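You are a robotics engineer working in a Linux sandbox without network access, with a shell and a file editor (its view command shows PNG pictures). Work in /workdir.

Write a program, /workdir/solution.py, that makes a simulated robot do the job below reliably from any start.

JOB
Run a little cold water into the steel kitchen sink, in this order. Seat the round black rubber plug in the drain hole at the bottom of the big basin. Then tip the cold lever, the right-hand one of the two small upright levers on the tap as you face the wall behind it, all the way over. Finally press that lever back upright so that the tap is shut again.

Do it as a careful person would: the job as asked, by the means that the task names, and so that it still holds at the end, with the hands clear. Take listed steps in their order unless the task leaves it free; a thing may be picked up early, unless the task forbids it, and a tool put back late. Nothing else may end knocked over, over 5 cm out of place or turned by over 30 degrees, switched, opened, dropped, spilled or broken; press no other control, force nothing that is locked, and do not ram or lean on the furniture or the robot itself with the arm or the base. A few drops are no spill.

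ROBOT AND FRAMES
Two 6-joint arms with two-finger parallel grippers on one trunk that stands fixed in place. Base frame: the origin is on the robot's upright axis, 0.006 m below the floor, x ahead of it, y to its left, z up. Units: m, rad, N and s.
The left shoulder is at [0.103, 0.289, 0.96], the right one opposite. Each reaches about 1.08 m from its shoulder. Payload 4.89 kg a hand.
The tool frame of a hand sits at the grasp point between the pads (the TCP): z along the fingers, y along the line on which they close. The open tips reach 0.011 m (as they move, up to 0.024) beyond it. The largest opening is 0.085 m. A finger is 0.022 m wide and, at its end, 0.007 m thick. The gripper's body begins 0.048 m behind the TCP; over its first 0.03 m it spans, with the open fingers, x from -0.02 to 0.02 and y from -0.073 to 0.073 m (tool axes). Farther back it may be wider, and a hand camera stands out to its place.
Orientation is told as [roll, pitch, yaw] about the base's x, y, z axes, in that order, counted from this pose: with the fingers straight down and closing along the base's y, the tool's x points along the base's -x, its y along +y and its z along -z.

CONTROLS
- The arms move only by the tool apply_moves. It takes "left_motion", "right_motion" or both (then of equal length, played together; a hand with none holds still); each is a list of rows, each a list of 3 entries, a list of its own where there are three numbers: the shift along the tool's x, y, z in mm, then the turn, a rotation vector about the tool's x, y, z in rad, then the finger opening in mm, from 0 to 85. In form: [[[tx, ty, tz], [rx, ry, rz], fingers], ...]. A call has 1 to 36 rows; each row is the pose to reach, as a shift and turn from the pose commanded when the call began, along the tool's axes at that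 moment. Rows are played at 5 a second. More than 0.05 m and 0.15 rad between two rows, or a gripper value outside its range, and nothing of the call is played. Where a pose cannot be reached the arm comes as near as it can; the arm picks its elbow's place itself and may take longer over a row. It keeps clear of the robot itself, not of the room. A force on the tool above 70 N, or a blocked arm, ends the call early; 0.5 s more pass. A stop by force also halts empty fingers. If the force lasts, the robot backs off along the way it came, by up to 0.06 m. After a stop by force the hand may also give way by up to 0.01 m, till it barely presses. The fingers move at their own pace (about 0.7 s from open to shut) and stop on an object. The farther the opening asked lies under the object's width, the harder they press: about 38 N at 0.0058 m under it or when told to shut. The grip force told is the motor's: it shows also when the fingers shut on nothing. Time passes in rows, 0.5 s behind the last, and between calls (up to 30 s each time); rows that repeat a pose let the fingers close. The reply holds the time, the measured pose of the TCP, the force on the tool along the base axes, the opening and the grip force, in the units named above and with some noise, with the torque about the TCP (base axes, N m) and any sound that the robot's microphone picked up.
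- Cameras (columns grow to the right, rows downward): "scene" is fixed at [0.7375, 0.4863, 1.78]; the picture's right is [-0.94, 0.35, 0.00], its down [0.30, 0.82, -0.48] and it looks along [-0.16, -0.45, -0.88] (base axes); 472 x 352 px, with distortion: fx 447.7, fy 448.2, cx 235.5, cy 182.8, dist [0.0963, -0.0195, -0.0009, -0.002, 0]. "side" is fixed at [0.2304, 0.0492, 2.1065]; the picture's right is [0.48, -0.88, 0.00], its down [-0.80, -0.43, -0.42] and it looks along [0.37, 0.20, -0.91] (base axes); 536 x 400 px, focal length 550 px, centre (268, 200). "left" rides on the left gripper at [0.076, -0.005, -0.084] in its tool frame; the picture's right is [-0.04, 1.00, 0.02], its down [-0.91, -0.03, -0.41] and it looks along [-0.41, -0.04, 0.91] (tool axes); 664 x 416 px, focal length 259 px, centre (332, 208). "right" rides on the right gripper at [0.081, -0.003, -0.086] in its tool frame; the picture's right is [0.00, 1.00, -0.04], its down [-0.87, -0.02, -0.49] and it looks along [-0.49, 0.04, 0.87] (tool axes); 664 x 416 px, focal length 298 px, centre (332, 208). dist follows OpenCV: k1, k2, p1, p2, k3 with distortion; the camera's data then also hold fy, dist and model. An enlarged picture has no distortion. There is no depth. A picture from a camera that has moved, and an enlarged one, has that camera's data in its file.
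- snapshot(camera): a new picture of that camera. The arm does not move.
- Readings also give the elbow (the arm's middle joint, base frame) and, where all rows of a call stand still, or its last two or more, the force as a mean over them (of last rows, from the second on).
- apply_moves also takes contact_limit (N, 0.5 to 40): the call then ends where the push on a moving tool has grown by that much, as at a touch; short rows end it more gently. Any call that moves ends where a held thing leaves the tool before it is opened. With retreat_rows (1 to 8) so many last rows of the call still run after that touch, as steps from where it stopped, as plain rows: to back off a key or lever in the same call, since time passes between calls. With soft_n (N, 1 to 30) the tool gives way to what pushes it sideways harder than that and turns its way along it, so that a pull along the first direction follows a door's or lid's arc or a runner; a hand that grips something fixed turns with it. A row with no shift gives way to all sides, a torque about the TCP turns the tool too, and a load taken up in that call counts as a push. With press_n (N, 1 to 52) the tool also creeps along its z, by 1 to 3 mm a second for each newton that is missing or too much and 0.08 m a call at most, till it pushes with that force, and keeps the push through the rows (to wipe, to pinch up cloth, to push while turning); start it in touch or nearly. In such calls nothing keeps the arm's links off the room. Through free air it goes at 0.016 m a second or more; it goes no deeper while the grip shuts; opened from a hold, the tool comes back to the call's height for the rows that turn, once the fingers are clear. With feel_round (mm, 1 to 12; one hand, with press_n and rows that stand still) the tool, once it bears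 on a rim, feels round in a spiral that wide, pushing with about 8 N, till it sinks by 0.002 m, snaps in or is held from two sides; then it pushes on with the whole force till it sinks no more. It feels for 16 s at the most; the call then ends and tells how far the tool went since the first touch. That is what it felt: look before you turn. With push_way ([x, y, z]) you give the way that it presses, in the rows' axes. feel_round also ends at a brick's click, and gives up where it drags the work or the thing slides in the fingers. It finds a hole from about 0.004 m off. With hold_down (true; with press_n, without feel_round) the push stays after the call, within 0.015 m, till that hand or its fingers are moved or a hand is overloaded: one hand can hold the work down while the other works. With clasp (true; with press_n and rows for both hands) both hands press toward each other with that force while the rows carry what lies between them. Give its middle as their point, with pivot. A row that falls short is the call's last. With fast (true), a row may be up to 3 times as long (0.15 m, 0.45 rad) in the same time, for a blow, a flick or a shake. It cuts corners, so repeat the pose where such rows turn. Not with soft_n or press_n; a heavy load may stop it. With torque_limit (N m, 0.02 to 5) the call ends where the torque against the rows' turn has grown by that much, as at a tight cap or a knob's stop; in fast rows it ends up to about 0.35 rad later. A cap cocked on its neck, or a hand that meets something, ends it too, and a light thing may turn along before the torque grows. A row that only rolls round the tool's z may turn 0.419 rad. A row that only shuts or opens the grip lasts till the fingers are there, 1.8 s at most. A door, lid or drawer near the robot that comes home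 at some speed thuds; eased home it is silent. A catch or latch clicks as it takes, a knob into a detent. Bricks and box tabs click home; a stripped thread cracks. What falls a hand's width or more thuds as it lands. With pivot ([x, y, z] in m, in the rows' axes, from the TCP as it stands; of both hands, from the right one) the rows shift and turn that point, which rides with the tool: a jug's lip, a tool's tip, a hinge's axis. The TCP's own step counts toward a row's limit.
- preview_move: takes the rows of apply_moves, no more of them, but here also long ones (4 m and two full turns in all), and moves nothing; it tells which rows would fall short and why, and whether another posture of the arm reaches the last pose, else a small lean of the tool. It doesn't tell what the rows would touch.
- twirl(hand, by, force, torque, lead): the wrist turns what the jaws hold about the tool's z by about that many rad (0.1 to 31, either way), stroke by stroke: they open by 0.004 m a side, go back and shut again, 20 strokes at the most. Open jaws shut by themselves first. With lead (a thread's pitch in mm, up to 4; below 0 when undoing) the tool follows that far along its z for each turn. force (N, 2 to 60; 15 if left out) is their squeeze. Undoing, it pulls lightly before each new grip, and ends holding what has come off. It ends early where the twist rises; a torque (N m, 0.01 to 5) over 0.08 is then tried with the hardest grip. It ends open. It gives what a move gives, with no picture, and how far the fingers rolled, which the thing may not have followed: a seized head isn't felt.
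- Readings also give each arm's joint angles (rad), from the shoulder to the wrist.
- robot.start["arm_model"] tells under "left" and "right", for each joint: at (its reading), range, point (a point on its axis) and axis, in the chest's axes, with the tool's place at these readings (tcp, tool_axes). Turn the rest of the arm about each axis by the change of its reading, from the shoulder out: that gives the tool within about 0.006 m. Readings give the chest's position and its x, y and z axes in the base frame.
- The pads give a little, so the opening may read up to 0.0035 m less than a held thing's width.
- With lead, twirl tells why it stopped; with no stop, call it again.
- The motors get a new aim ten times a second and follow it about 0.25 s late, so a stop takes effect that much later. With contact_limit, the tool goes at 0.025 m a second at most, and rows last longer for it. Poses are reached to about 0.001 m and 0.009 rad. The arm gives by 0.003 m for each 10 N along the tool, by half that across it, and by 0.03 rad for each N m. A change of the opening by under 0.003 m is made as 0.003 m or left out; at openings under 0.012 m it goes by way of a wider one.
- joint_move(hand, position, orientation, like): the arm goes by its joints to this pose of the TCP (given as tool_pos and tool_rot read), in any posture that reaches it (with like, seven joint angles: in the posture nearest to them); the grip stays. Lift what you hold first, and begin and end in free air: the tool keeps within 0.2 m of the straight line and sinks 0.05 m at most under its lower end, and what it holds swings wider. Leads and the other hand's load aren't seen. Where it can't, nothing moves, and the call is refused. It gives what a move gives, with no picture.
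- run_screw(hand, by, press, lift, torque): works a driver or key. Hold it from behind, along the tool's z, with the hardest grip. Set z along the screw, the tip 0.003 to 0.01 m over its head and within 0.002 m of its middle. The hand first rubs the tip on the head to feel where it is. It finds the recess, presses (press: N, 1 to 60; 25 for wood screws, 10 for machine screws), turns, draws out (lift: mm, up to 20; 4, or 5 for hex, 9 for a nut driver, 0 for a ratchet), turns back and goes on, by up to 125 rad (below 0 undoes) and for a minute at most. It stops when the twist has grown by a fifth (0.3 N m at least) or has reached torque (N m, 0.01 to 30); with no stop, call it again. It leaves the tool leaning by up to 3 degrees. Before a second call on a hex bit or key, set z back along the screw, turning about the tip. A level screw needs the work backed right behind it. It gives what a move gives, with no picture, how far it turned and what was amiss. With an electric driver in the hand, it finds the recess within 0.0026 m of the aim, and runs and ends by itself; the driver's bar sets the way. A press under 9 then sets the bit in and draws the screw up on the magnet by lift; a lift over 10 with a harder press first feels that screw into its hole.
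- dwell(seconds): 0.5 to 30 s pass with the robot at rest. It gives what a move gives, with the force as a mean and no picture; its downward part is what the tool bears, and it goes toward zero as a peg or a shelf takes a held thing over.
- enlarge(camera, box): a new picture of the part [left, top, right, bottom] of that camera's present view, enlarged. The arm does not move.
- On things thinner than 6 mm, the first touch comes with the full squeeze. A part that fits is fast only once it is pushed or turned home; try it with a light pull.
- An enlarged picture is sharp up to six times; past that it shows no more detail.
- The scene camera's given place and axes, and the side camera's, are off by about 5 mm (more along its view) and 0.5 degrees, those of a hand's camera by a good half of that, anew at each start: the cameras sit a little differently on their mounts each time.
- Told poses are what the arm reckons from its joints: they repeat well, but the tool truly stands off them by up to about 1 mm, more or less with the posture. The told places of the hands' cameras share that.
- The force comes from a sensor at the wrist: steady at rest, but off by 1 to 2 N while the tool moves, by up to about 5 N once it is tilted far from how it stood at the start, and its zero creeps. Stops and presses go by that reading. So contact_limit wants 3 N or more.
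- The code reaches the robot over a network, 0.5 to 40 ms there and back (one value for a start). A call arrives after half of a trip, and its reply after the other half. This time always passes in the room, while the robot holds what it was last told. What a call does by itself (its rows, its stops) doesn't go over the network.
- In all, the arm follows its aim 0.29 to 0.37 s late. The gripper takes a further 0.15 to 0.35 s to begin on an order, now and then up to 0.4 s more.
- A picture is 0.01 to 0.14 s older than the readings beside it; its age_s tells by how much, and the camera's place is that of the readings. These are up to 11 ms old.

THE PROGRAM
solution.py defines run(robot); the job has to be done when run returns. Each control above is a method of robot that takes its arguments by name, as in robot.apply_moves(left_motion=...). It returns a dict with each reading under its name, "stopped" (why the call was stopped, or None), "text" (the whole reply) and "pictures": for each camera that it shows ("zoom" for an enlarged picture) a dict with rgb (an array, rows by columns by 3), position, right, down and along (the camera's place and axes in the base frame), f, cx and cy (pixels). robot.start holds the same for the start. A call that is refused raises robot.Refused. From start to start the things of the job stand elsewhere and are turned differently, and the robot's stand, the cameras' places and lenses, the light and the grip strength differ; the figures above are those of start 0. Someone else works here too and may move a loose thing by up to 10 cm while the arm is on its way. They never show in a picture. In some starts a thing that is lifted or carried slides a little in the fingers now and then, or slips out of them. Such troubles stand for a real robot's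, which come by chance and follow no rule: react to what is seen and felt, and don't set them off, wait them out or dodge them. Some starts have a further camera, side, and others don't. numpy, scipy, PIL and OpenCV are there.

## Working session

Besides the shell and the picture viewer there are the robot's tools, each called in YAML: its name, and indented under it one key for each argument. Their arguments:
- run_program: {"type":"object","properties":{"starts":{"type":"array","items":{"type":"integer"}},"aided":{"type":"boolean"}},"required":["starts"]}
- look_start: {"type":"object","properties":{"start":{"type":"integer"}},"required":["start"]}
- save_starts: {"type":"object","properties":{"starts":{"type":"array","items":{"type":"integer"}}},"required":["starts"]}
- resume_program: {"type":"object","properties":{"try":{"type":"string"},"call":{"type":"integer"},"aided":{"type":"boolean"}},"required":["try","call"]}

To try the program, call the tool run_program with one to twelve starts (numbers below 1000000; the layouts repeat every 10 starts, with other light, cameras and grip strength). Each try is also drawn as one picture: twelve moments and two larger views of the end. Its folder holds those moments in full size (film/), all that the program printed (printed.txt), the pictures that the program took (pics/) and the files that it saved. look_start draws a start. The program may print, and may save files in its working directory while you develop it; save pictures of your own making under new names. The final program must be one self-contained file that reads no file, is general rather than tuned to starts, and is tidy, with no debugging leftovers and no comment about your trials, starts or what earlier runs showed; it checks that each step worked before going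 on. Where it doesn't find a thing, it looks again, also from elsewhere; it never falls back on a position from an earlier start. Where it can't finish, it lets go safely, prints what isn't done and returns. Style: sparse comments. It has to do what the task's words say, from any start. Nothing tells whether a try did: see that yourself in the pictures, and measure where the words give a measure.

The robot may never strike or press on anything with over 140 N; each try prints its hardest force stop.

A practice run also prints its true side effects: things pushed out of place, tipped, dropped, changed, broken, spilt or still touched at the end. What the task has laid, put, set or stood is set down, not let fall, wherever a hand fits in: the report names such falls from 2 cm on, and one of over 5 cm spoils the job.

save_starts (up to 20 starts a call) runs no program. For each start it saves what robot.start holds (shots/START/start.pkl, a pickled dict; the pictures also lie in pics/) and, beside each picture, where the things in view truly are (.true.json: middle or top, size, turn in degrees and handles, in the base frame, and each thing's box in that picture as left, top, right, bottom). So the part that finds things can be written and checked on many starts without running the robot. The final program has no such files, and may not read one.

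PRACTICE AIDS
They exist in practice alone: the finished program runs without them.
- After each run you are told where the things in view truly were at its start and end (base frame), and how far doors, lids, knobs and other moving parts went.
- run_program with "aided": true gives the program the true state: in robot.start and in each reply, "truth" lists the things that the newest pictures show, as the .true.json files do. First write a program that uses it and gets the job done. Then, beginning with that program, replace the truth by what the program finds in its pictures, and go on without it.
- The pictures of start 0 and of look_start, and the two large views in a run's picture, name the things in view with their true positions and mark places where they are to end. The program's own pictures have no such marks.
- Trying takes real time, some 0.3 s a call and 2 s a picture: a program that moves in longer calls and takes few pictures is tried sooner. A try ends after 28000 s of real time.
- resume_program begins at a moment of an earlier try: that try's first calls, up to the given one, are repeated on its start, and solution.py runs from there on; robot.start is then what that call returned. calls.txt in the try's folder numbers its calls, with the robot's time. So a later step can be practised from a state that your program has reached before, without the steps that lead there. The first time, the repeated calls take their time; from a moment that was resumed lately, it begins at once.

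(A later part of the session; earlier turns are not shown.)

View /workdir/dev/m_scene.png

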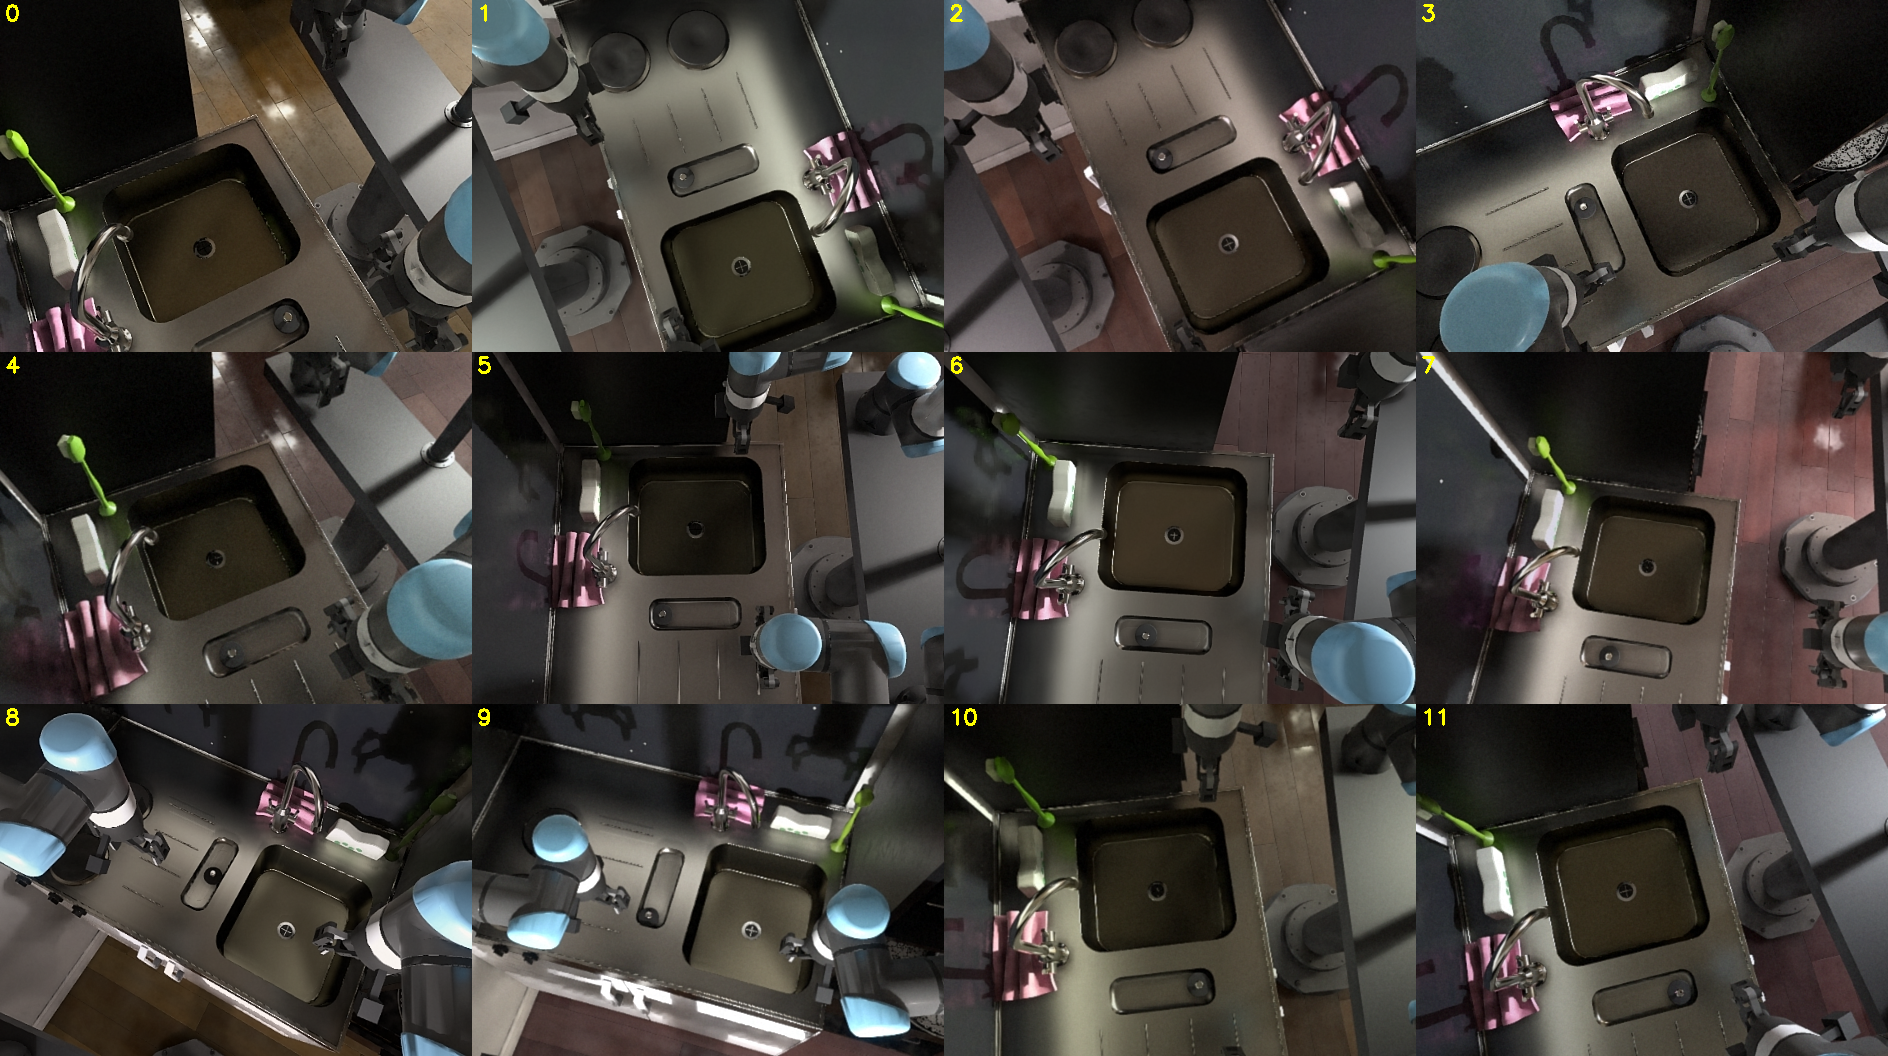

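View /workdir/dev/m_left.png

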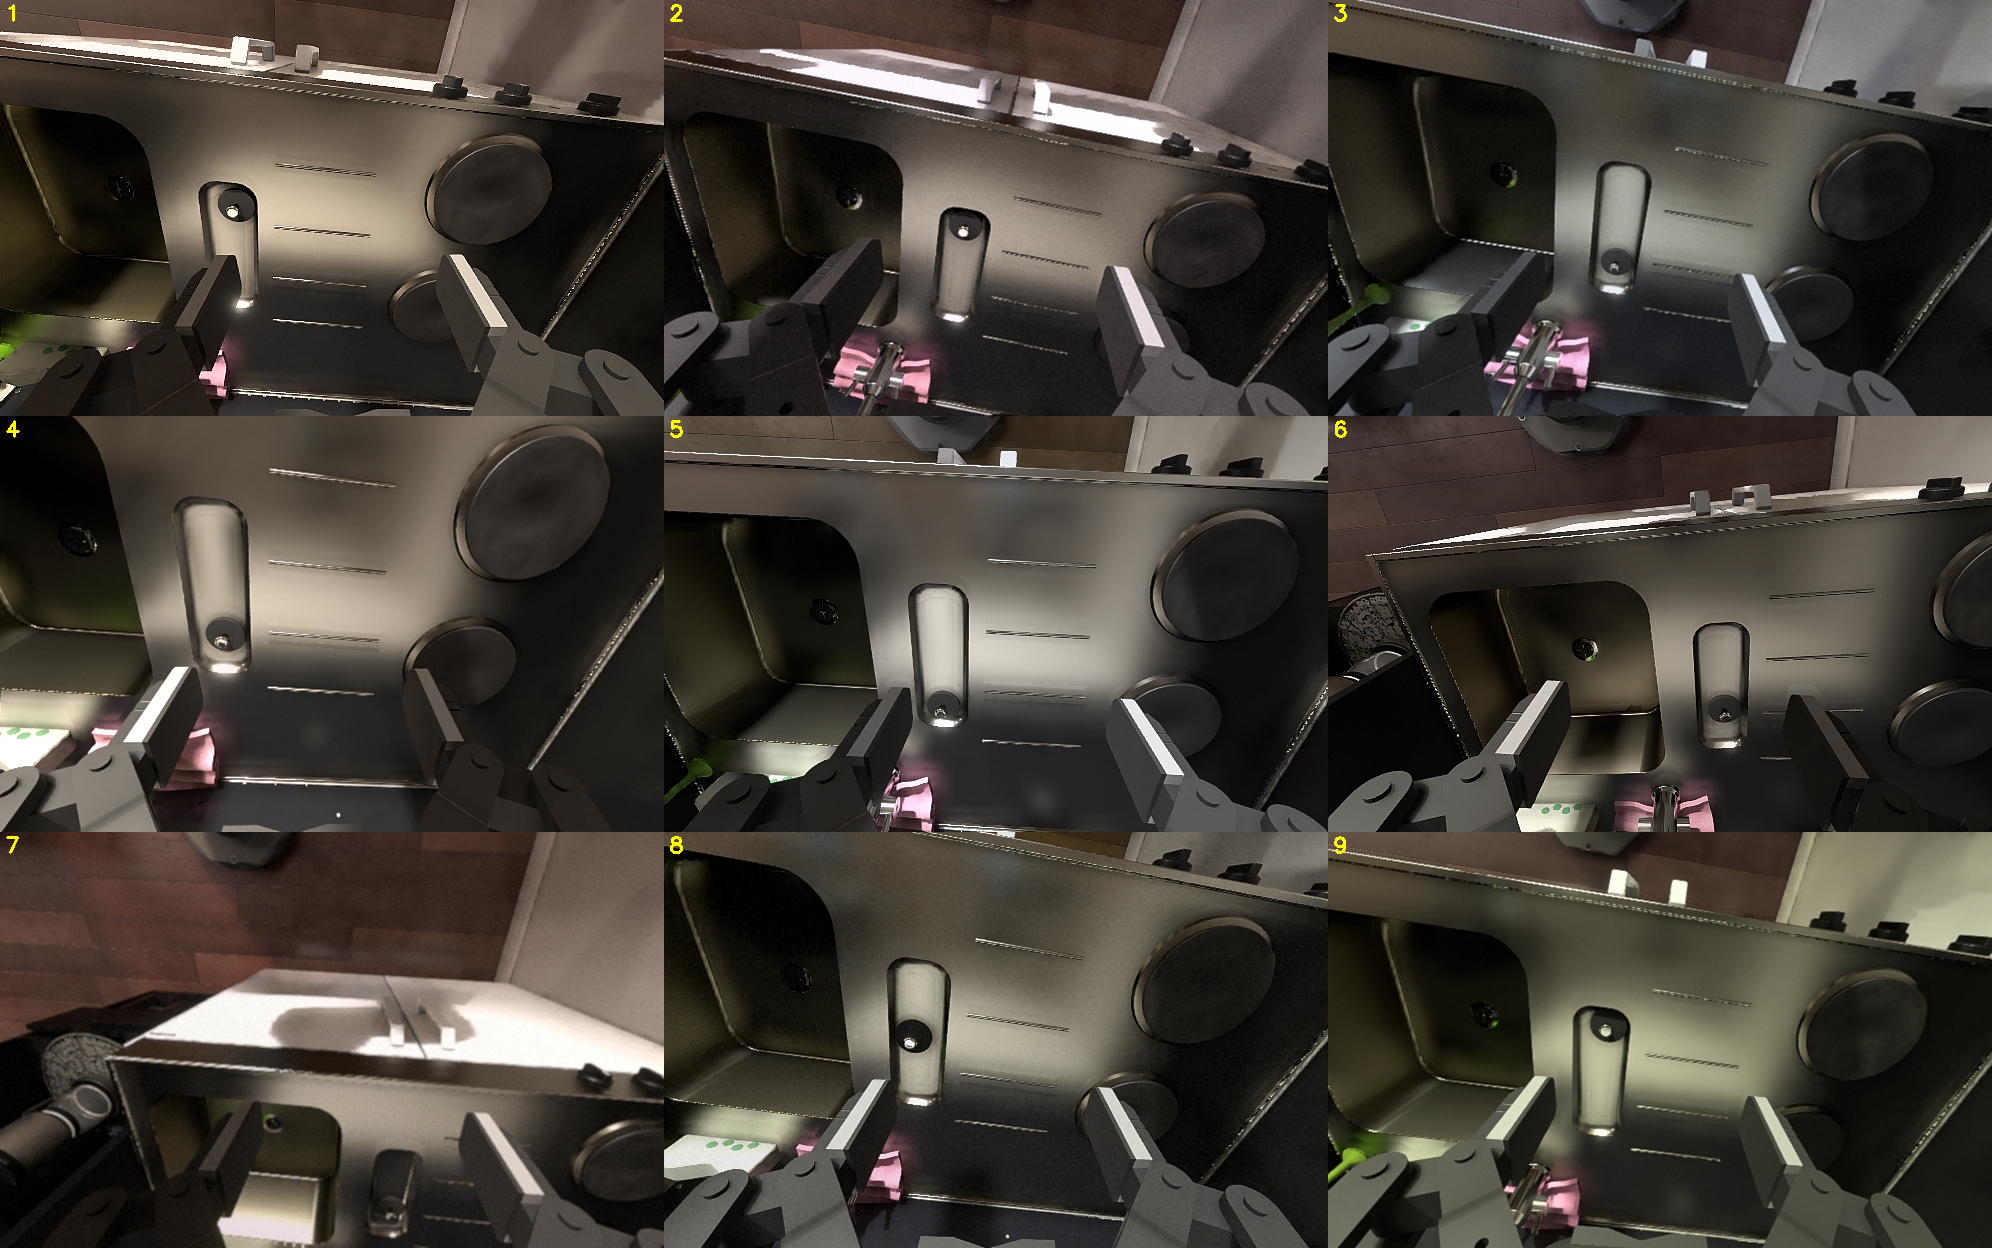

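```bash
cd /workdir && cat > dev/lib0.py <<'E'
import pickle
import numpy as np
import cv2
from scipy.spatial.transform import Rotation as Rot

DOWN = np.diag([-1.0, 1.0, -1.0])

def rot(axis, a):
    return Rot.from_euler(axis, a).as_matrix()

class Arm:
    def __init__(self, robot, side):
        self.robot, self.side = robot, side
        self.last = robot.start
        self.grip = min(85.0, 1000*robot.start[side+'_opening'])
    @property
    def pos(self): return np.array(self.last[self.side + '_tool_pos'], float)
    @property
    def axes(self): return Rot.from_euler('xyz', self.last[self.side + '_tool_rot']).as_matrix() @ DOWN
    @property
    def force(self): return np.array(self.last[self.side + '_contact_force'], float)
    @property
    def opening(self): return self.last[self.side + '_opening']
    def rows(self, poses, step=0.04, turn=0.13):
        p0, R0 = self.pos, self.axes
        p, R, out = p0, R0, []
        for q, Q in poses:
            w = Rot.from_matrix(R.T @ Q).as_rotvec()
            n = int(max(1, np.ceil(np.linalg.norm(q - p) / step), np.ceil(np.linalg.norm(w) / turn)))
            for t in np.arange(1, n + 1) / n:
                out.append([(1000 * R0.T @ (p + t * (q - p) - p0)).tolist(),
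                            Rot.from_matrix(R0.T @ R @ Rot.from_rotvec(t * w).as_matrix()).as_rotvec().tolist(), float(self.grip)])
            p, R = q, Q
        return out
    def play(self, rows, **kw):
        self.last = self.robot.apply_moves(**{self.side + '_motion': rows}, **kw)
        return self.last
    def go(self, p, R=None, grip=None, step=0.04, turn=0.13, **kw):
        if grip is not None: self.grip = grip
        R = self.axes if R is None else R
        while True:
            rows = self.rows([(np.array(p, float), R)], step, turn)
            r = self.play(rows[:36], **kw)
            if len(rows) <= 36 or r['stopped']: break
        print('go', np.round(p, 4), '->', self.pos, 'F', self.force, 'open', self.opening, r['stopped'], r['time_s'])
        return r

def truth(r, T=None):
    T = {} if T is None else T
    for t in r.get('truth') or []: T[t['name']] = t
    return T

def project(pic, P):
    d = np.asarray(P, float) - pic['position']
    z = d @ pic['along']
    return np.stack([pic['cx'] + pic['f'] * (d @ pic['right']) / z, pic['cy'] + pic.get('fy', pic['f']) * (d @ pic['down']) / z], -1), z

def zoom(robot, cam, pic, P, half):
    uv, z = project(pic, P)
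    h = pic['f'] * half / z
    H, W = pic['rgb'].shape[:2]
    box = [int(max(0, uv[0] - h)), int(max(0, uv[1] - h)), int(min(W, uv[0] + h)), int(min(H, uv[1] + h))]
    r = robot.enlarge(camera=cam, box=box)
    return r['pictures']['zoom']
E
cat dev/lib0.py - > solution.py <<'E'

def run(robot):
    print(type(robot.start['truth']), robot.start['truth'])
    T = truth(robot.start)
    hole = np.array(T['kitchen plug hole']['top']); piv = np.array(T['cold tap lever']['pivot'])
    plug = np.array(T['sink plug']['centre'])
    th = np.radians(T['kitchen plug hole']['yaw'] + 90)
    S = rot('z', th)
    L = Arm(robot, 'left')
    keep = []
    def look(P, half):
        r = L.last
        print(list(r['pictures']))
        pic = robot.snapshot(camera='left')['pictures']['left']
        z = zoom(robot, 'left', pic, P, half)
        print({k: (v if k != 'rgb' else v.shape) for k, v in z.items()})
        keep.extend([pic, z])
    r = L.go(plug + [0.03, 0, 0.10], S @ DOWN)
    print(r['text'])
    look(plug, 0.05)
    L.go(plug + S @ [-0.09, 0, 0.09], S @ rot('y', -0.5) @ DOWN)
    look(plug, 0.05)
    L.go(piv + S @ [-0.16, 0, 0.12], S @ rot('y', -0.8) @ DOWN)
    look(piv, 0.08)
    L.go(piv + S @ [-0.22, 0, 0.16], S @ rot('y', -1.2) @ DOWN)
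    look(piv + [0,0,0.08], 0.18)
    L.go(piv + S @ [-0.2, -0.15, 0.14], S @ rot('z', 0.6) @ rot('y', -1.0) @ DOWN)
    look(piv, 0.08)
    L.go(hole + S @ [0.0, 0, 0.25], S @ DOWN)
    look(hole, 0.05)
    L.go(hole + S @ [0.03, 0, 0.1], S @ DOWN)
    look(hole, 0.05)
    L.go(hole + S @ [0.0, 0, 0.3], S @ DOWN)
    L.go(piv + S @ [-0.25, 0.2, 0.15], S @ DOWN)
    L.go(piv + S @ [-0.1, 0.2, 0.14], S @ rot('z', -1.1) @ rot('y', -1.0) @ DOWN)
    look(piv, 0.08)
    look(piv + [0,0,0.08], 0.18)
    pickle.dump(keep, open('keep.pkl', 'wb'))
E
```

```text
(no output)
```

run_program:
  starts: [0]
  aided: true

```text
start 0: the program ran to its end; ended at 25 s after 28 calls; force stops 0; side effects: none; picture: runs/002_start0/film.png
truly, at the start (base frame, m): sink plug middle [0.582, 0.343, 0.904], turned 160.0 degrees; kitchen plug hole top [0.677, 0.099, 0.757], turned -85.0 degrees; cold tap lever middle [0.895, 0.239, 0.967], turned to 0.0 degrees (shut 0.0, open 75.0); back plate knob middle [0.385, 0.599, 0.869], turned to 0.0 degrees (shut 0.0, open 210.0); kitchen tap spout middle [0.856, 0.225, 1.137], turned to 0.0 degrees (shut -35.0, open 20.0); front plate knob middle [0.378, 0.677, 0.87], turned to 0.0 degrees (shut 0.0, open 210.0)
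truly, at the end (base frame, m): sink plug middle [0.582, 0.343, 0.904], turned 160.0 degrees; kitchen plug hole top [0.677, 0.099, 0.757], turned -85.0 degrees; cold tap lever middle [0.895, 0.239, 0.967], turned to 0.0 degrees (shut 0.0, open 75.0); hot tap lever middle [0.889, 0.304, 0.967], turned to 0.0 degrees (shut 0.0, open 75.0); kitchen tap spout middle [0.856, 0.225, 1.137], turned to 0.0 degrees (shut -35.0, open 20.0); dish cloth middle [0.967, 0.269, 0.92], its own corners [[0.888, 0.347, 0.913], [0.918, 0.175, 0.91], [1.026, 0.186, 0.928], [1.008, 0.365, 0.929]], 55% lying open
truly, parts that move: cold tap lever turns from 0 (shut) to 75 (open) degrees: 0 at the start, 0 to 0 on the way, 0 at the end; back plate knob turns from 0 (shut) to 210 (open) degrees: 0 at the start, 0 to 0 on the way, 0 at the end; kitchen tap spout turns from -35 (shut) to 20 (open) degrees: 0 at the start, 0 to 0 on the way, 0 at the end; front plate knob turns from 0 (shut) to 210 (open) degrees: 0 at the start, 0 to 0 on the way, 0 at the end; hot tap lever turns from 0 (shut) to 75 (open) degrees: 0 at the start, 0 to 0 on the way, 0 at the end
0.7315 0.2573 1.0839] F [-1.9  0.4 -2.7] open 0.0853 None 7.7
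[]
{'position': array([0.6182, 0.2431, 1.0872]), 'right': array([-0.0387,  0.9992,  0.0108]), 'down': array([0.3449, 0.0033, 0.9386]), 'along': array([ 0.9379,  0.0401, -0.3447]), 'f': 780.5, 'cx': 292.8, 'cy': 265.3, 'age_s': 0.025, 'rgb': (416, 664, 3)}
go [0.6728 0.2518 1.124 ] -> [0.6734 0.2514 1.1246] F [-2.6  0.3 -4.7] open 0.0853 None 10.1
[]
{'position': array([0.5679, 0.2371, 1.0829]), 'right': array([-0.0508,  0.9984,  0.026 ]), 'down': array([-0.0461, -0.0284,  0.9986]), 'along': array([0.9977, 0.0495, 0.0475]), 'f': 372.7, 'cx': 314.0, 'cy': 272.1, 'age_s': 0.022, 'rgb': (416, 664, 3)}
go [0.7058 0.1041 1.104 ] -> [0.7051 0.1045 1.1037] F [-1.7  0.4 -3.8] open 0.0853 None 12.7
[]
{'position': array([0.6209, 0.0298, 1.0837]), 'right': array([-0.5984,  0.801 ,  0.017 ]), 'down': array([0.129 , 0.0754, 0.9887]), 'along': array([ 0.7907,  0.5939, -0.1484]), 'f': 970.4, 'cx': 258.9, 'cy': 378.5, 'age_s': 0.029, 'rgb': (416, 664, 3)}
go [0.677 0.099 1.007] -> [0.6774 0.0985 1.0076] F [ 0.   0.3 -0.2] open 0.0853 None 16.1
[]
{'position': array([0.6011, 0.087 , 1.0917]), 'right': array([-0.0455,  0.9986, -0.0266]), 'down': array([0.9128, 0.0524, 0.4051]), 'along': array([ 0.4059, -0.0059, -0.9139]), 'f': 1417.3, 'cx': 263.6, 'cy': 487.2, 'age_s': 0.025, 'rgb': (416, 664, 3)}
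go [0.7069 0.1016 0.857 ] -> [0.7063 0.1014 0.856 ] F [-0.7 -0.5 -0.2] open 0.0853 None 17.6
[]
{'position': array([0.6302, 0.09  , 0.9403]), 'right': array([-0.0458,  0.9986, -0.026 ]), 'down': array([0.9135, 0.0524, 0.4035]), 'along': array([ 0.4043, -0.0052, -0.9146]), 'f': 774.9, 'cx': 285.6, 'cy': 338.2, 'age_s': 0.033, 'rgb': (416, 664, 3)}
go [0.677 0.099 1.057] -> [0.6759 0.0987 1.0577] F [-0.7 -0.5 -0.5] open 0.0853 None 19.7
go [0.6255 0.4485 1.114 ] -> [0.6253 0.4492 1.1143] F [-0.1 -0.7 -0.3] open 0.0853 None 22.3
go [0.7749 0.4615 1.104 ] -> [0.7754 0.4605 1.1038] F [-1.7 -1.1 -1.2] open 0.0853 None 25.4
[]
{'position': array([0.7121, 0.5535, 1.0836]), 'right': array([0.8702, 0.4924, 0.0167]), 'down': array([ 0.0573, -0.135 ,  0.9892]), 'along': array([ 0.4894, -0.8598, -0.1458]), 'f': 905.2, 'cx': 293.5, 'cy': 391.5, 'age_s': 0.021, 'rgb': (416, 664, 3)}
[]
{'position': array([0.7121, 0.5535, 1.0835]), 'right': array([0.8702, 0.4925, 0.0166]), 'down': array([ 0.0572, -0.1346,  0.9893]), 'along': array([ 0.4894, -0.8598, -0.1453]), 'f': 388.9, 'cx': 313.2, 'cy': 198.2, 'age_s': 0.047, 'rgb': (416, 664, 3)}
```

```bash
cd /workdir && ls -R runs/002_start0 | head -80; head -40 runs/002_start0/printed.txt; cat runs/002_start0/calls.txt
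```

```text
runs/002_start0:
calls.txt
film
film.png
keep.pkl
pics
printed.txt
solution.py

runs/002_start0/film:
00_0s.png
01_0s.png
02_8s.png
03_8s.png
04_13s.png
05_13s.png
06_20s.png
07_20s.png
08_25s.png
09_25s.png
10_25s.png
11_25s.png

runs/002_start0/pics:
000_left.json
000_left.png
000_right.json
000_right.png
000_scene.json
000_scene.png
000_side.json
000_side.png
002_left.json
002_left.png
003_zoom.json
003_zoom.png
005_left.json
005_left.png
006_zoom.json
006_zoom.png
009_left.json
009_left.png
010_zoom.json
010_zoom.png
012_left.json
012_left.png
013_zoom.json
013_zoom.png
016_left.json
016_left.png
017_zoom.json
017_zoom.png
019_left.json
019_left.png
020_zoom.json
020_zoom.png
022_left.json
022_left.png
023_zoom.json
023_zoom.png
029_left.json
029_left.png
030_zoom.json
030_zoom.png
031_left.json
031_left.png
032_zoom.json
032_zoom.png
<class 'list'> [{'name': 'sink plug', 'centre': [0.582, 0.343, 0.904], 'size': [0.052, 0.052, 0.025], 'yaw': 160.0, 'tilt': 0, 'foot_top_z': [0.892, 0.917], 'handles': [[0.582, 0.343, 0.913]]}, {'name': 'kitchen plug hole', 'top': [0.677, 0.099, 0.757], 'size': [0.024, 0.024], 'yaw': -85.0}, {'name': 'cold tap lever', 'centre': [0.895, 0.239, 0.967], 'handles': [[0.893, 0.232, 0.999]], 'moves': 'turns', 'axis': [0.09, -1.0, 0.0], 'pivot': [0.892, 0.271, 0.964], 'now': 0.0, 'shut_open': [0.0, 75.0]}, {'name': 'back plate knob', 'centre': [0.385, 0.599, 0.869], 'handles': [[0.38, 0.598, 0.869]], 'moves': 'turns', 'axis': [1.0, 0.09, 0.0], 'pivot': [0.394, 0.6, 0.869], 'now': 0.0, 'shut_open': [0.0, 210.0]}, {'name': 'kitchen tap spout', 'centre': [0.856, 0.225, 1.137], 'handles': [[0.851, 0.22, 1.194]], 'moves': 'turns', 'axis': [0.0, 0.0, 1.0], 'pivot': [0.892, 0.271, 0.996], 'now': 0.0, 'shut_open': [-35.0, 20.0]}, {'name':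 'front plate knob', 'centre': [0.378, 0.677, 0.87], 'handles': [[0.373, 0.677, 0.87]], 'moves': 'turns', 'axis': [1.0, 0.09, 0.0], 'pivot': [0.387, 0.678, 0.87], 'now': 0.0, 'shut_open': [0.0, 210.0]}]
go [0.612 0.343 1.004] -> [0.6113 0.3427 1.0034] F [-1.1  0.   0.3] open 0.0853 None 2.3
time_s: 2.3
left_tool_pos: [0.6113, 0.3427, 1.0034]
left_tool_rot: [0.003, -0.001, 0.085]
left_contact_force: [-1.1, 0.0, 0.3]
left_ft_torque: [-0.02, -0.16, -0.01]
left_opening: 0.0853
left_finger_force: 0.1
left_joint angles: [-0.103, 0.169, 0.0, 1.749, 1.92, 1.574, -0.016]
left_elbow: [0.132, 0.4201, 1.3791]
right_tool_pos: [0.3864, -0.034, 1.1842]
right_tool_rot: [0.0, 0.0, 0.0]
right_contact_force: [-0.4, 0.2, -0.2]
right_ft_torque: [-0.02, -0.05, -0.01]
right_opening: 0.0853
right_finger_force: 0.1
right_joint angles: [0.6, -0.005, 0.0, 1.47, 1.464, 1.571, 0.6]
right_elbow: [0.0538, -0.4151, 1.3851]
left joints allow a turn about the tool's z of: [2.967, -2.967]
chest position: [-0.0001, -0.0, 0.96]
chest axes: [[1.0, -0.0001, 0.0001], [0.0001, 1.0, -0.0001], [-0.0001, 0.0001, 1.0]]
[]
{'position': array([0.5346, 0.3307, 1.0879]), 'right': array([-0.0468,  0.9986, -0.023 ]), 'down': array([0.9113, 0.0521, 0.4086]), 'along': array([ 0.4092, -0.0019, -0.9125]), 'f': 780.5, 'cx': 274.7, 'cy': 340.6, 'age_s': 0.045, 'rgb': (416, 664, 3)}
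go [0.4923 0.3352 0.994 ] -> [0.4934 0.3351 0.9944] F [-0.5 -0.1 -1.2] open 0.0853 None 4.7
[]
{'position': array([0.386 , 0.3206, 1.0313]), 'right': array([-0.0452,  0.9989, -0.0074]), 'down': array([0.605 , 0.0333, 0.7956]), 'along': array([ 0.7949,  0.0315, -0.6059]), 'f': 970.4, 'cx': 273.9, 'cy': 134.9, 'age_s': 0.052, 'rgb': (416, 664, 3)}
go [0.7326 0.2571 1.084 ] -> [0.7315 0.2573 1.0839] F [-1.9  0.4 -2.7] open 0.0853 None 7.7
[]
{'position': array([0.6182, 0.2431, 1.0872]), 'right': array([-0.0387,  0.9992,  0.0108]), 'down': array([0.3449, 0.0033, 0.9386]), 'along': array([ 0.9379,  0.0401, -0.3447]), 'f': 780.5, 'cx': 292.8, 'cy': 265.3, 'age_s': 0.025, 'rgb': (416, 664, 3)}
go [0.6728 0.2518 1.124 ] -> [0.6734 0.2514 1.1246] F [-2.6  0.3 -4.7] open 0.0853 None 10.1
[]
{'position': array([0.5679, 0.2371, 1.0829]), 'right': array([-0.0508,  0.9984,  0.026 ]), 'down': array([-0.0461, -0.0284,  0.9986]), 'along': array([0.9977, 0.0495, 0.0475]), 'f': 372.7, 'cx': 314.0, 'cy': 272.1, 'age_s': 0.022, 'rgb': (416, 664, 3)}
go [0.7058 0.1041 1.104 ] -> [0.7051 0.1045 1.1037] F [-1.7  0.4 -3.8] open 0.0853 None 12.7
[]
{'position': array([0.6209, 0.0298, 1.0837]), 'right': array([-0.5984,  0.801 ,  0.017 ]), 'down': array([0.129 , 0.0754, 0.9887]), 'along': array([ 0.7907,  0.5939, -0.1484]), 'f': 970.4, 'cx': 258.9, 'cy': 378.5, 'age_s': 0.029, 'rgb': (416, 664, 3)}
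go [0.677 0.099 1.007] -> [0.6774 0.0985 1.0076] F [ 0.   0.3 -0.2] open 0.0853 None 16.1
[]
{'position': array([0.6011, 0.087 , 1.0917]), 'right': array([-0.0455,  0.9986, -0.0266]), 'down': array([0.9128, 0.0524, 0.4051]), 'along': array([ 0.4059, -0.0059, -0.9139]), 'f': 1417.3, 'cx': 263.6, 'cy': 487.2, 'age_s': 0.025, 'rgb': (416, 664, 3)}
go [0.7069 0.1016 0.857 ] -> [0.7063 0.1014 0.856 ] F [-0.7 -0.5 -0.2] open 0.0853 None 17.6
1 2.3 s apply_moves
2 2.3 s snapshot
3 2.3 s enlarge
4 4.7 s apply_moves
5 4.7 s snapshot
6 4.7 s enlarge
7 7.7 s apply_moves
8 7.7 s snapshot
9 7.8 s enlarge
10 10.1 s apply_moves
11 10.1 s snapshot
12 10.2 s enlarge
13 12.7 s apply_moves
14 12.7 s snapshot
15 12.8 s enlarge
16 16.1 s apply_moves
17 16.1 s snapshot
18 16.2 s enlarge
19 17.6 s apply_moves
20 17.6 s snapshot
21 17.7 s enlarge
22 19.7 s apply_moves
23 22.3 s apply_moves
24 25.4 s apply_moves
25 25.4 s snapshot
26 25.4 s enlarge
27 25.4 s snapshot
28 25.5 s enlarge
```

View /workdir/runs/002_start0/film.png

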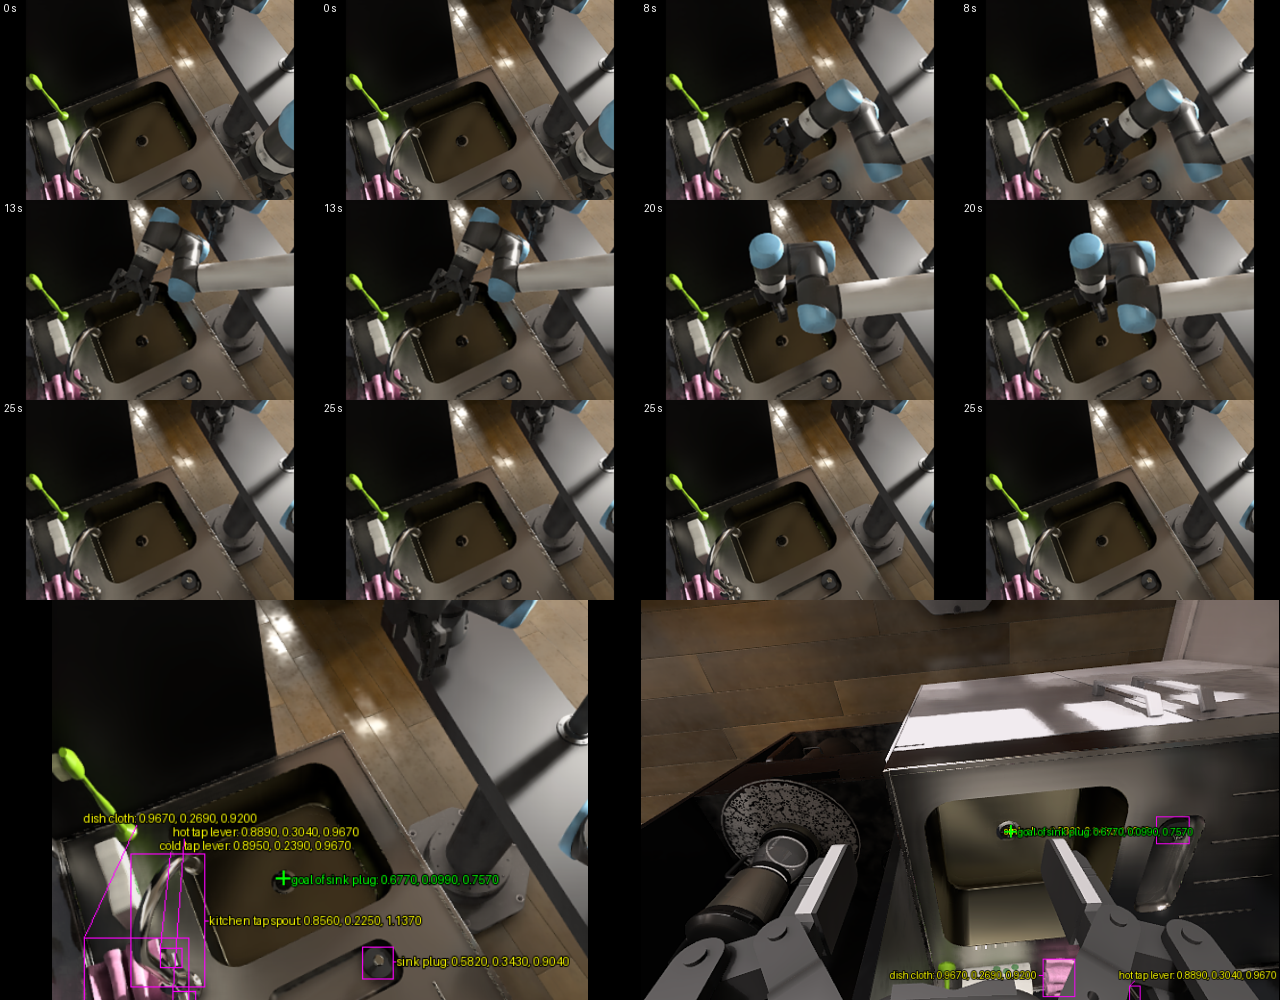

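```bash
cd /workdir && cat > dev/sheet.py <<'E'
import sys,glob,cv2,numpy as np,os
# usage: sheet.py out ncol flip files...
out=sys.argv[1]; n=int(sys.argv[2]); flip=int(sys.argv[3]); fs=sys.argv[4:]
ims=[]
for f in fs:
    im=cv2.imread(f)
    if flip: im=im[::-1,::-1].copy()
    cv2.putText(im,'/'.join(f.split('/')[-3::2]),(5,15),0,0.5,(0,255,255),1); ims.append(im)
H=max(i.shape[0] for i in ims);W=max(i.shape[1] for i in ims)
ims=[cv2.copyMakeBorder(i,0,H-i.shape[0],0,W-i.shape[1],0) for i in ims]
while len(ims)%n: ims.append(np.zeros_like(ims[0]))
M=np.vstack([np.hstack(ims[i:i+n]) for i in range(0,len(ims),n)])
s=float(os.environ.get('S',1))
if s!=1: M=cv2.resize(M,None,fx=s,fy=s,interpolation=cv2.INTER_AREA)
cv2.imwrite(out,M)
E
python3 dev/sheet.py dev/s.png 3 1 runs/002_start0/pics/*_zoom.png
```

```text
(no output)
```

View /workdir/dev/s.png

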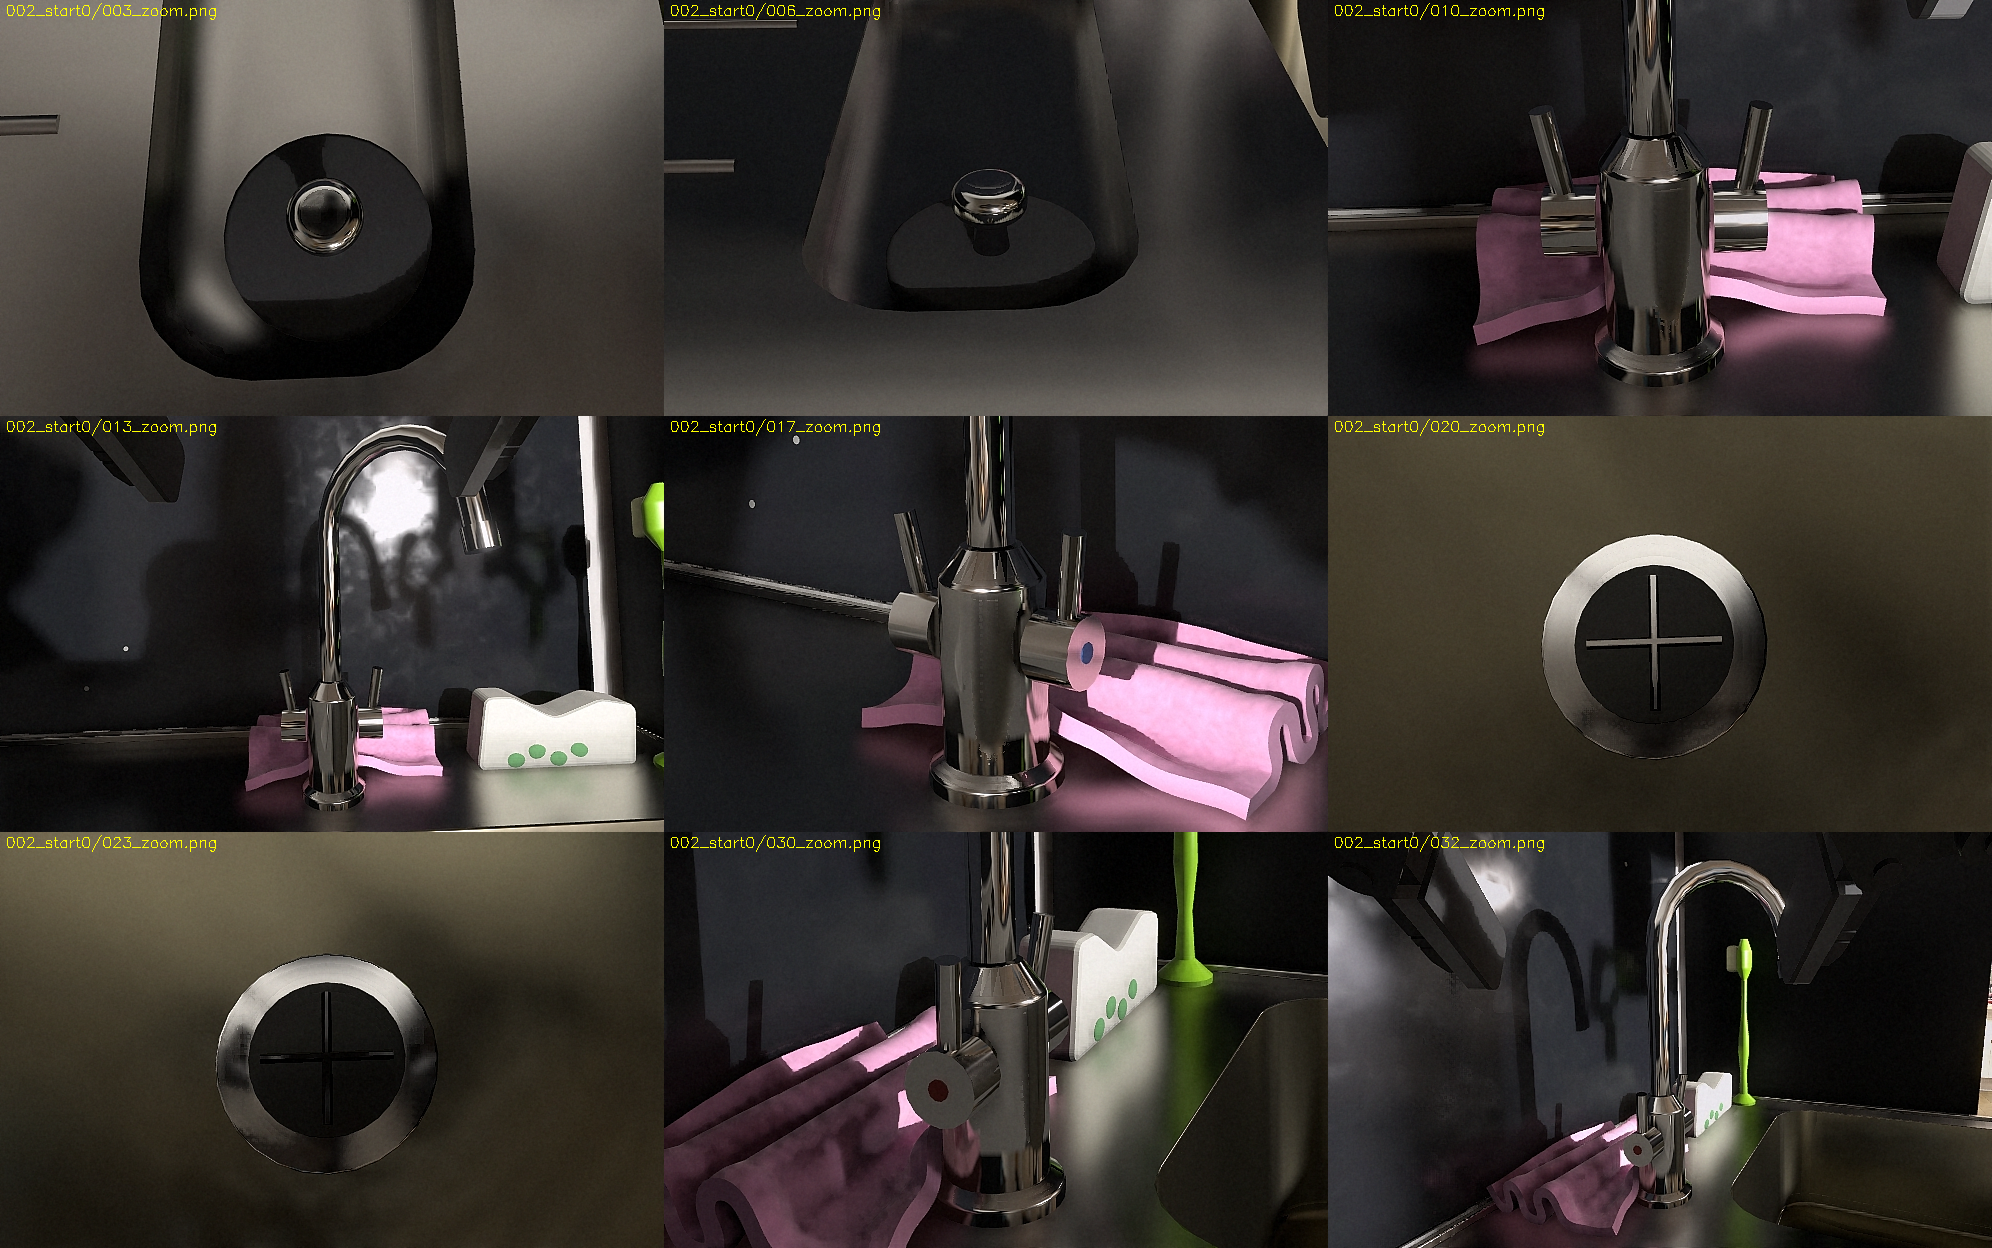

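```bash
cd /workdir && cat > dev/common.py <<'E'
import pickle,json,glob,numpy as np,cv2
from scipy.spatial.transform import Rotation as Rot
def rot(axis,a): return Rot.from_euler(axis,a).as_matrix()
def load(s):
    st=pickle.load(open(f'/workdir/shots/{s}/start.pkl','rb'))
    T={}
    for f in glob.glob(f'/workdir/shots/{s}/pics/*.true.json'):
        for t in json.load(open(f))['things']: T.setdefault(t['name'],t)
    return st,T
def project(pic,P):
    d=np.asarray(P,float)-pic['position']; z=d@pic['along']
    x=(d@pic['right'])/z;y=(d@pic['down'])/z
    if 'dist' in pic:
        k1,k2,p1,p2,k3=pic['dist']; r2=x*x+y*y; g=1+r2*(k1+r2*(k2+r2*k3))
        x,y=x*g+2*p1*x*y+p2*(r2+2*x*x),y*g+p1*(r2+2*y*y)+2*p2*x*y
    return np.stack([pic['cx']+pic['f']*x,pic['cy']+pic.get('fy',pic['f'])*y],-1),z
def ray(pic,uv):
    d=pic['along']+pic['right']*(uv[0]-pic['cx'])/pic['f']+pic['down']*(uv[1]-pic['cy'])/pic['f']
    return d/np.linalg.norm(d)
def tri(obs):
    A=np.zeros((3,3));b=np.zeros(3)
    for pic,uv in obs:
        d=ray(pic,uv);M=np.eye(3)-np.outer(d,d);A+=M;b+=M@pic['position']
    P=np.linalg.solve(A,b)
    return P,[np.round(project(p,P)[0]-uv,1) for p,uv in obs]
def frame(T):
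    hole=np.array(T['kitchen plug hole']['top'])
    return hole,np.radians(T['kitchen plug hole']['yaw']+90)
def loadpic(f):
    p={k:(np.array(v) if isinstance(v,list) else v) for k,v in json.load(open(f[:-4]+'.json')).items()}
    p['rgb']=cv2.imread(f)[:,:,::-1].copy(); return p
E
cat > dev/geo.py <<'E'
from common import *
for s in range(20):
    st,T=load(s); h,th=frame(T)
    piv=np.array(T['cold tap lever']['pivot']); 
    k=np.array(T['back plate knob']['pivot']) if 'back plate knob' in T else piv*np.nan
    a=np.degrees(np.arctan2(*(k-piv)[[1,0]]))
    S=rot('z',th)
    print(s,np.degrees(th).round(1),(a-np.degrees(th)).round(2),((piv-h)@S).round(4),np.linalg.norm((piv-h)[:2]).round(4),((np.array(T['sink plug']['centre'])-h)@S).round(3),[ (c,p.get('model'),p.get('dist')) for c,p in st['pictures'].items() if 'dist' in p])
E
cd dev; python3 geo.py
cat > geo2.py <<'E'
from common import *
K=pickle.load(open('../runs/002_start0/keep.pkl','rb'))
Z=K[1::2]
st,T=load(0);h,th=frame(T);S=rot('z',th);piv=np.array(T['cold tap lever']['pivot'])
def U(i,x,y): # sheet coords
    return Z[i],np.array([664-(x%664)-.5,416-(y%416)-.5])
def show(n,*o):
    P,e=tri(o);print(n,((P-piv)@S).round(4),e)
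show('cold tip',U(2,1761,105),U(4,1074,536),U(7,1044,915))
show('hot tip',U(2,1541,110),U(4,905,512),U(7,948,959))
show('cold root',U(2,1746,191),U(4,1069,618))
show('hot root',U(2,1562,195),U(4,921,591),U(7,950,1049))
show('collar',U(2,1653,132),U(4,988,545),U(7,999,959))
show('foot',U(2,1660,357),U(4,997,781),U(7,1001,1201))
show('outlet',U(3,483,549),(st['pictures']['scene'],np.array([128,238.])),(st['pictures']['side'],np.array([354,161.])))
P,e=tri([U(0,325,215),U(1,988,184)]);print('knob top',P,e)
for i,(x0,x1),P in [(0,(287,363),[.582,.343,.913]),(0,(224,432),[.582,.343,.897]),(1,(952,1026),[.582,.343,.913]),(5,(1542,1766),h),(5,(1575,1734),h),(6,(216,438),h),(6,(248,405),h),(2,(1602,1708),piv),(2,(1540,1768),piv),(2,(1750,1773),piv+[0,0,.04]),(2,(1628,1675),piv+[0,0,.04]),(2,(193,253),piv),(2,(1595,1726),piv-[0,0,.05])]:
    z=project(Z[i],P)[1]; print(i,(x1-x0)*z/Z[i]['f'])
print(project(Z[5],h)[0],U(5,1654,646)[1],project(Z[6],h)[0],U(6,327,1062)[1])
E
python3 geo2.py
```

```text
0 5.0 141.55 [0.2292 0.1526 0.207 ] 0.2753 [-0.073  0.251  0.147] [('scene', 'radial', array([ 0.0963, -0.0195, -0.0009, -0.002 ,  0.    ]))]
1 -7.0 142.0 [0.2289 0.154  0.208 ] 0.2759 [-0.07   0.263  0.148] [('scene', 'radial', array([ 0.0828, -0.0104,  0.    ,  0.0009,  0.    ]))]
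2 -6.0 141.95 [0.2292 0.1538 0.207 ] 0.276 [-0.073  0.255  0.147] [('scene', 'radial', array([ 0.0442, -0.0114,  0.0004,  0.0001,  0.    ]))]
3 -4.0 141.65 [0.2299 0.1524 0.207 ] 0.2759 [0.065 0.259 0.147] [('scene', 'radial', array([ 0.0849, -0.0083,  0.0001,  0.0017,  0.    ]))]
4 -4.0 nan [0.2299 0.1524 0.208 ] 0.2759 [0.065 0.26  0.148] [('scene', 'radial', array([ 0.0958, -0.025 ,  0.0003,  0.0001,  0.    ]))]
5 0.0 141.33 [0.231 0.151 0.207] 0.276 [0.09  0.255 0.147] [('scene', 'radial', array([ 0.1   , -0.0062, -0.0007,  0.0001,  0.    ]))]
6 7.0 nan [0.2312 0.152  0.208 ] 0.2767 [0.049 0.261 0.148] [('scene', 'radial', array([ 0.0638, -0.0247, -0.0007, -0.0012,  0.    ]))]
7 -2.0 nan [0.2308 0.1521 0.207 ] 0.2765 [0.051 0.262 0.147] [('scene', 'radial', array([ 0.059 , -0.0288,  0.0003, -0.0008,  0.    ]))]
8 -7.0 141.66 [0.2291 0.1531 0.208 ] 0.2755 [0.004 0.247 0.148] [('scene', 'radial', array([ 0.0573, -0.0237,  0.0009,  0.0013,  0.    ]))]
9 -3.0 142.08 [0.2292 0.1552 0.207 ] 0.2768 [-0.079  0.263  0.147] [('scene', 'radial', array([ 0.1   , -0.0373, -0.0001, -0.0002,  0.    ]))]
10 5.0 141.63 [0.2303 0.1535 0.207 ] 0.2767 [-0.072  0.252  0.147] [('scene', 'radial', array([0.0643, 0.0017, 0.0008, 0.0008, 0.    ]))]
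11 -7.0 142.07 [0.2288 0.155  0.207 ] 0.2764 [-0.07   0.263  0.147] [('scene', 'radial', array([ 0.0974, -0.0274, -0.0002,  0.0007,  0.    ]))]
12 -6.0 141.95 [0.2292 0.1538 0.207 ] 0.276 [-0.073  0.256  0.147] [('scene', 'radial', array([ 0.0643, -0.0144,  0.0003, -0.0004,  0.    ]))]
13 -4.0 141.65 [0.2299 0.1524 0.207 ] 0.2759 [0.065 0.259 0.147] [('scene', 'radial', array([ 0.0447, -0.0163,  0.0007,  0.0006,  0.    ]))]
14 -4.0 141.51 [0.2309 0.1525 0.207 ] 0.2767 [0.066 0.26  0.147] [('scene', 'radial', array([ 0.0601, -0.007 ,  0.0005, -0.0013,  0.    ]))]
15 0.0 141.19 [0.231 0.151 0.207] 0.276 [0.091 0.255 0.147] [('scene', 'radial', array([ 0.1   , -0.023 ,  0.0004, -0.0022,  0.    ]))]
16 7.0 141.44 [0.2312 0.152  0.207 ] 0.2767 [0.049 0.261 0.147] [('scene', 'radial', array([ 0.1   , -0.0339, -0.0004, -0.0009,  0.    ]))]
17 -2.0 141.42 [0.2308 0.1521 0.208 ] 0.2765 [0.051 0.262 0.148] [('scene', 'radial', array([ 0.058 , -0.0285, -0.0001, -0.0003,  0.    ]))]
18 -7.0 141.66 [0.23   0.1532 0.207 ] 0.2764 [0.005 0.247 0.147] [('scene', 'radial', array([ 0.1   , -0.0207, -0.0005, -0.    ,  0.    ]))]
19 -3.0 142.08 [0.2292 0.1552 0.207 ] 0.2768 [-0.079  0.263  0.147] [('scene', 'radial', array([ 0.0479, -0.0122,  0.0004,  0.0008,  0.    ]))]
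cold tip [-0.0041 -0.0394  0.04  ] [array([-1.2, -1.1]), array([0.7, 2.4]), array([ 0.5, -1.1])]
hot tip [-0.0039  0.04    0.0407] [array([-1.7,  0.4]), array([1.2, 1.4]), array([ 0.5, -2.1])]
cold root [-0.0002 -0.0342  0.006 ] [array([-0. ,  2.5]), array([ 0.6, -2.5])]
hot root [-0.0013  0.0355  0.0071] [array([-0.8,  3. ]), array([ 0.8, -0.9]), array([-0.2, -2. ])]
collar [-0.0028  0.0002  0.031 ] [array([-1.4,  0.9]), array([1.2, 0.1]), array([ 0.6, -1. ])]
foot [-0.0014  0.0006 -0.0666] [array([-0.5,  2.9]), array([ 1.8, -3.2]), array([0.7, 0.4])]
outlet [-0.0903 -0.0988  0.1315] [array([ 2.1, -5. ]), array([-3.3, -4.1]), array([-3.1, -0.4])]
knob top [0.57743505 0.34338186 0.91285475] [array([ 0.9, -0.1]), array([-0.9, -0.1])]
0 0.017426830185778352
0 0.051585321819346594
1 0.01740067372217642
5 0.05320167371763211
5 0.03776368804064065
6 0.053436027409988394
6 0.03779034370886567
2 0.04079510839205638
2 0.08774796899423448
2 0.0084454600256246
2 0.01725811396540679
2 0.023091570787956442
2 0.053309338052530436
[336.99882765 210.67543654] [337.5 185.5] [333.83275316 210.49834195] [336.5 185.5]
```

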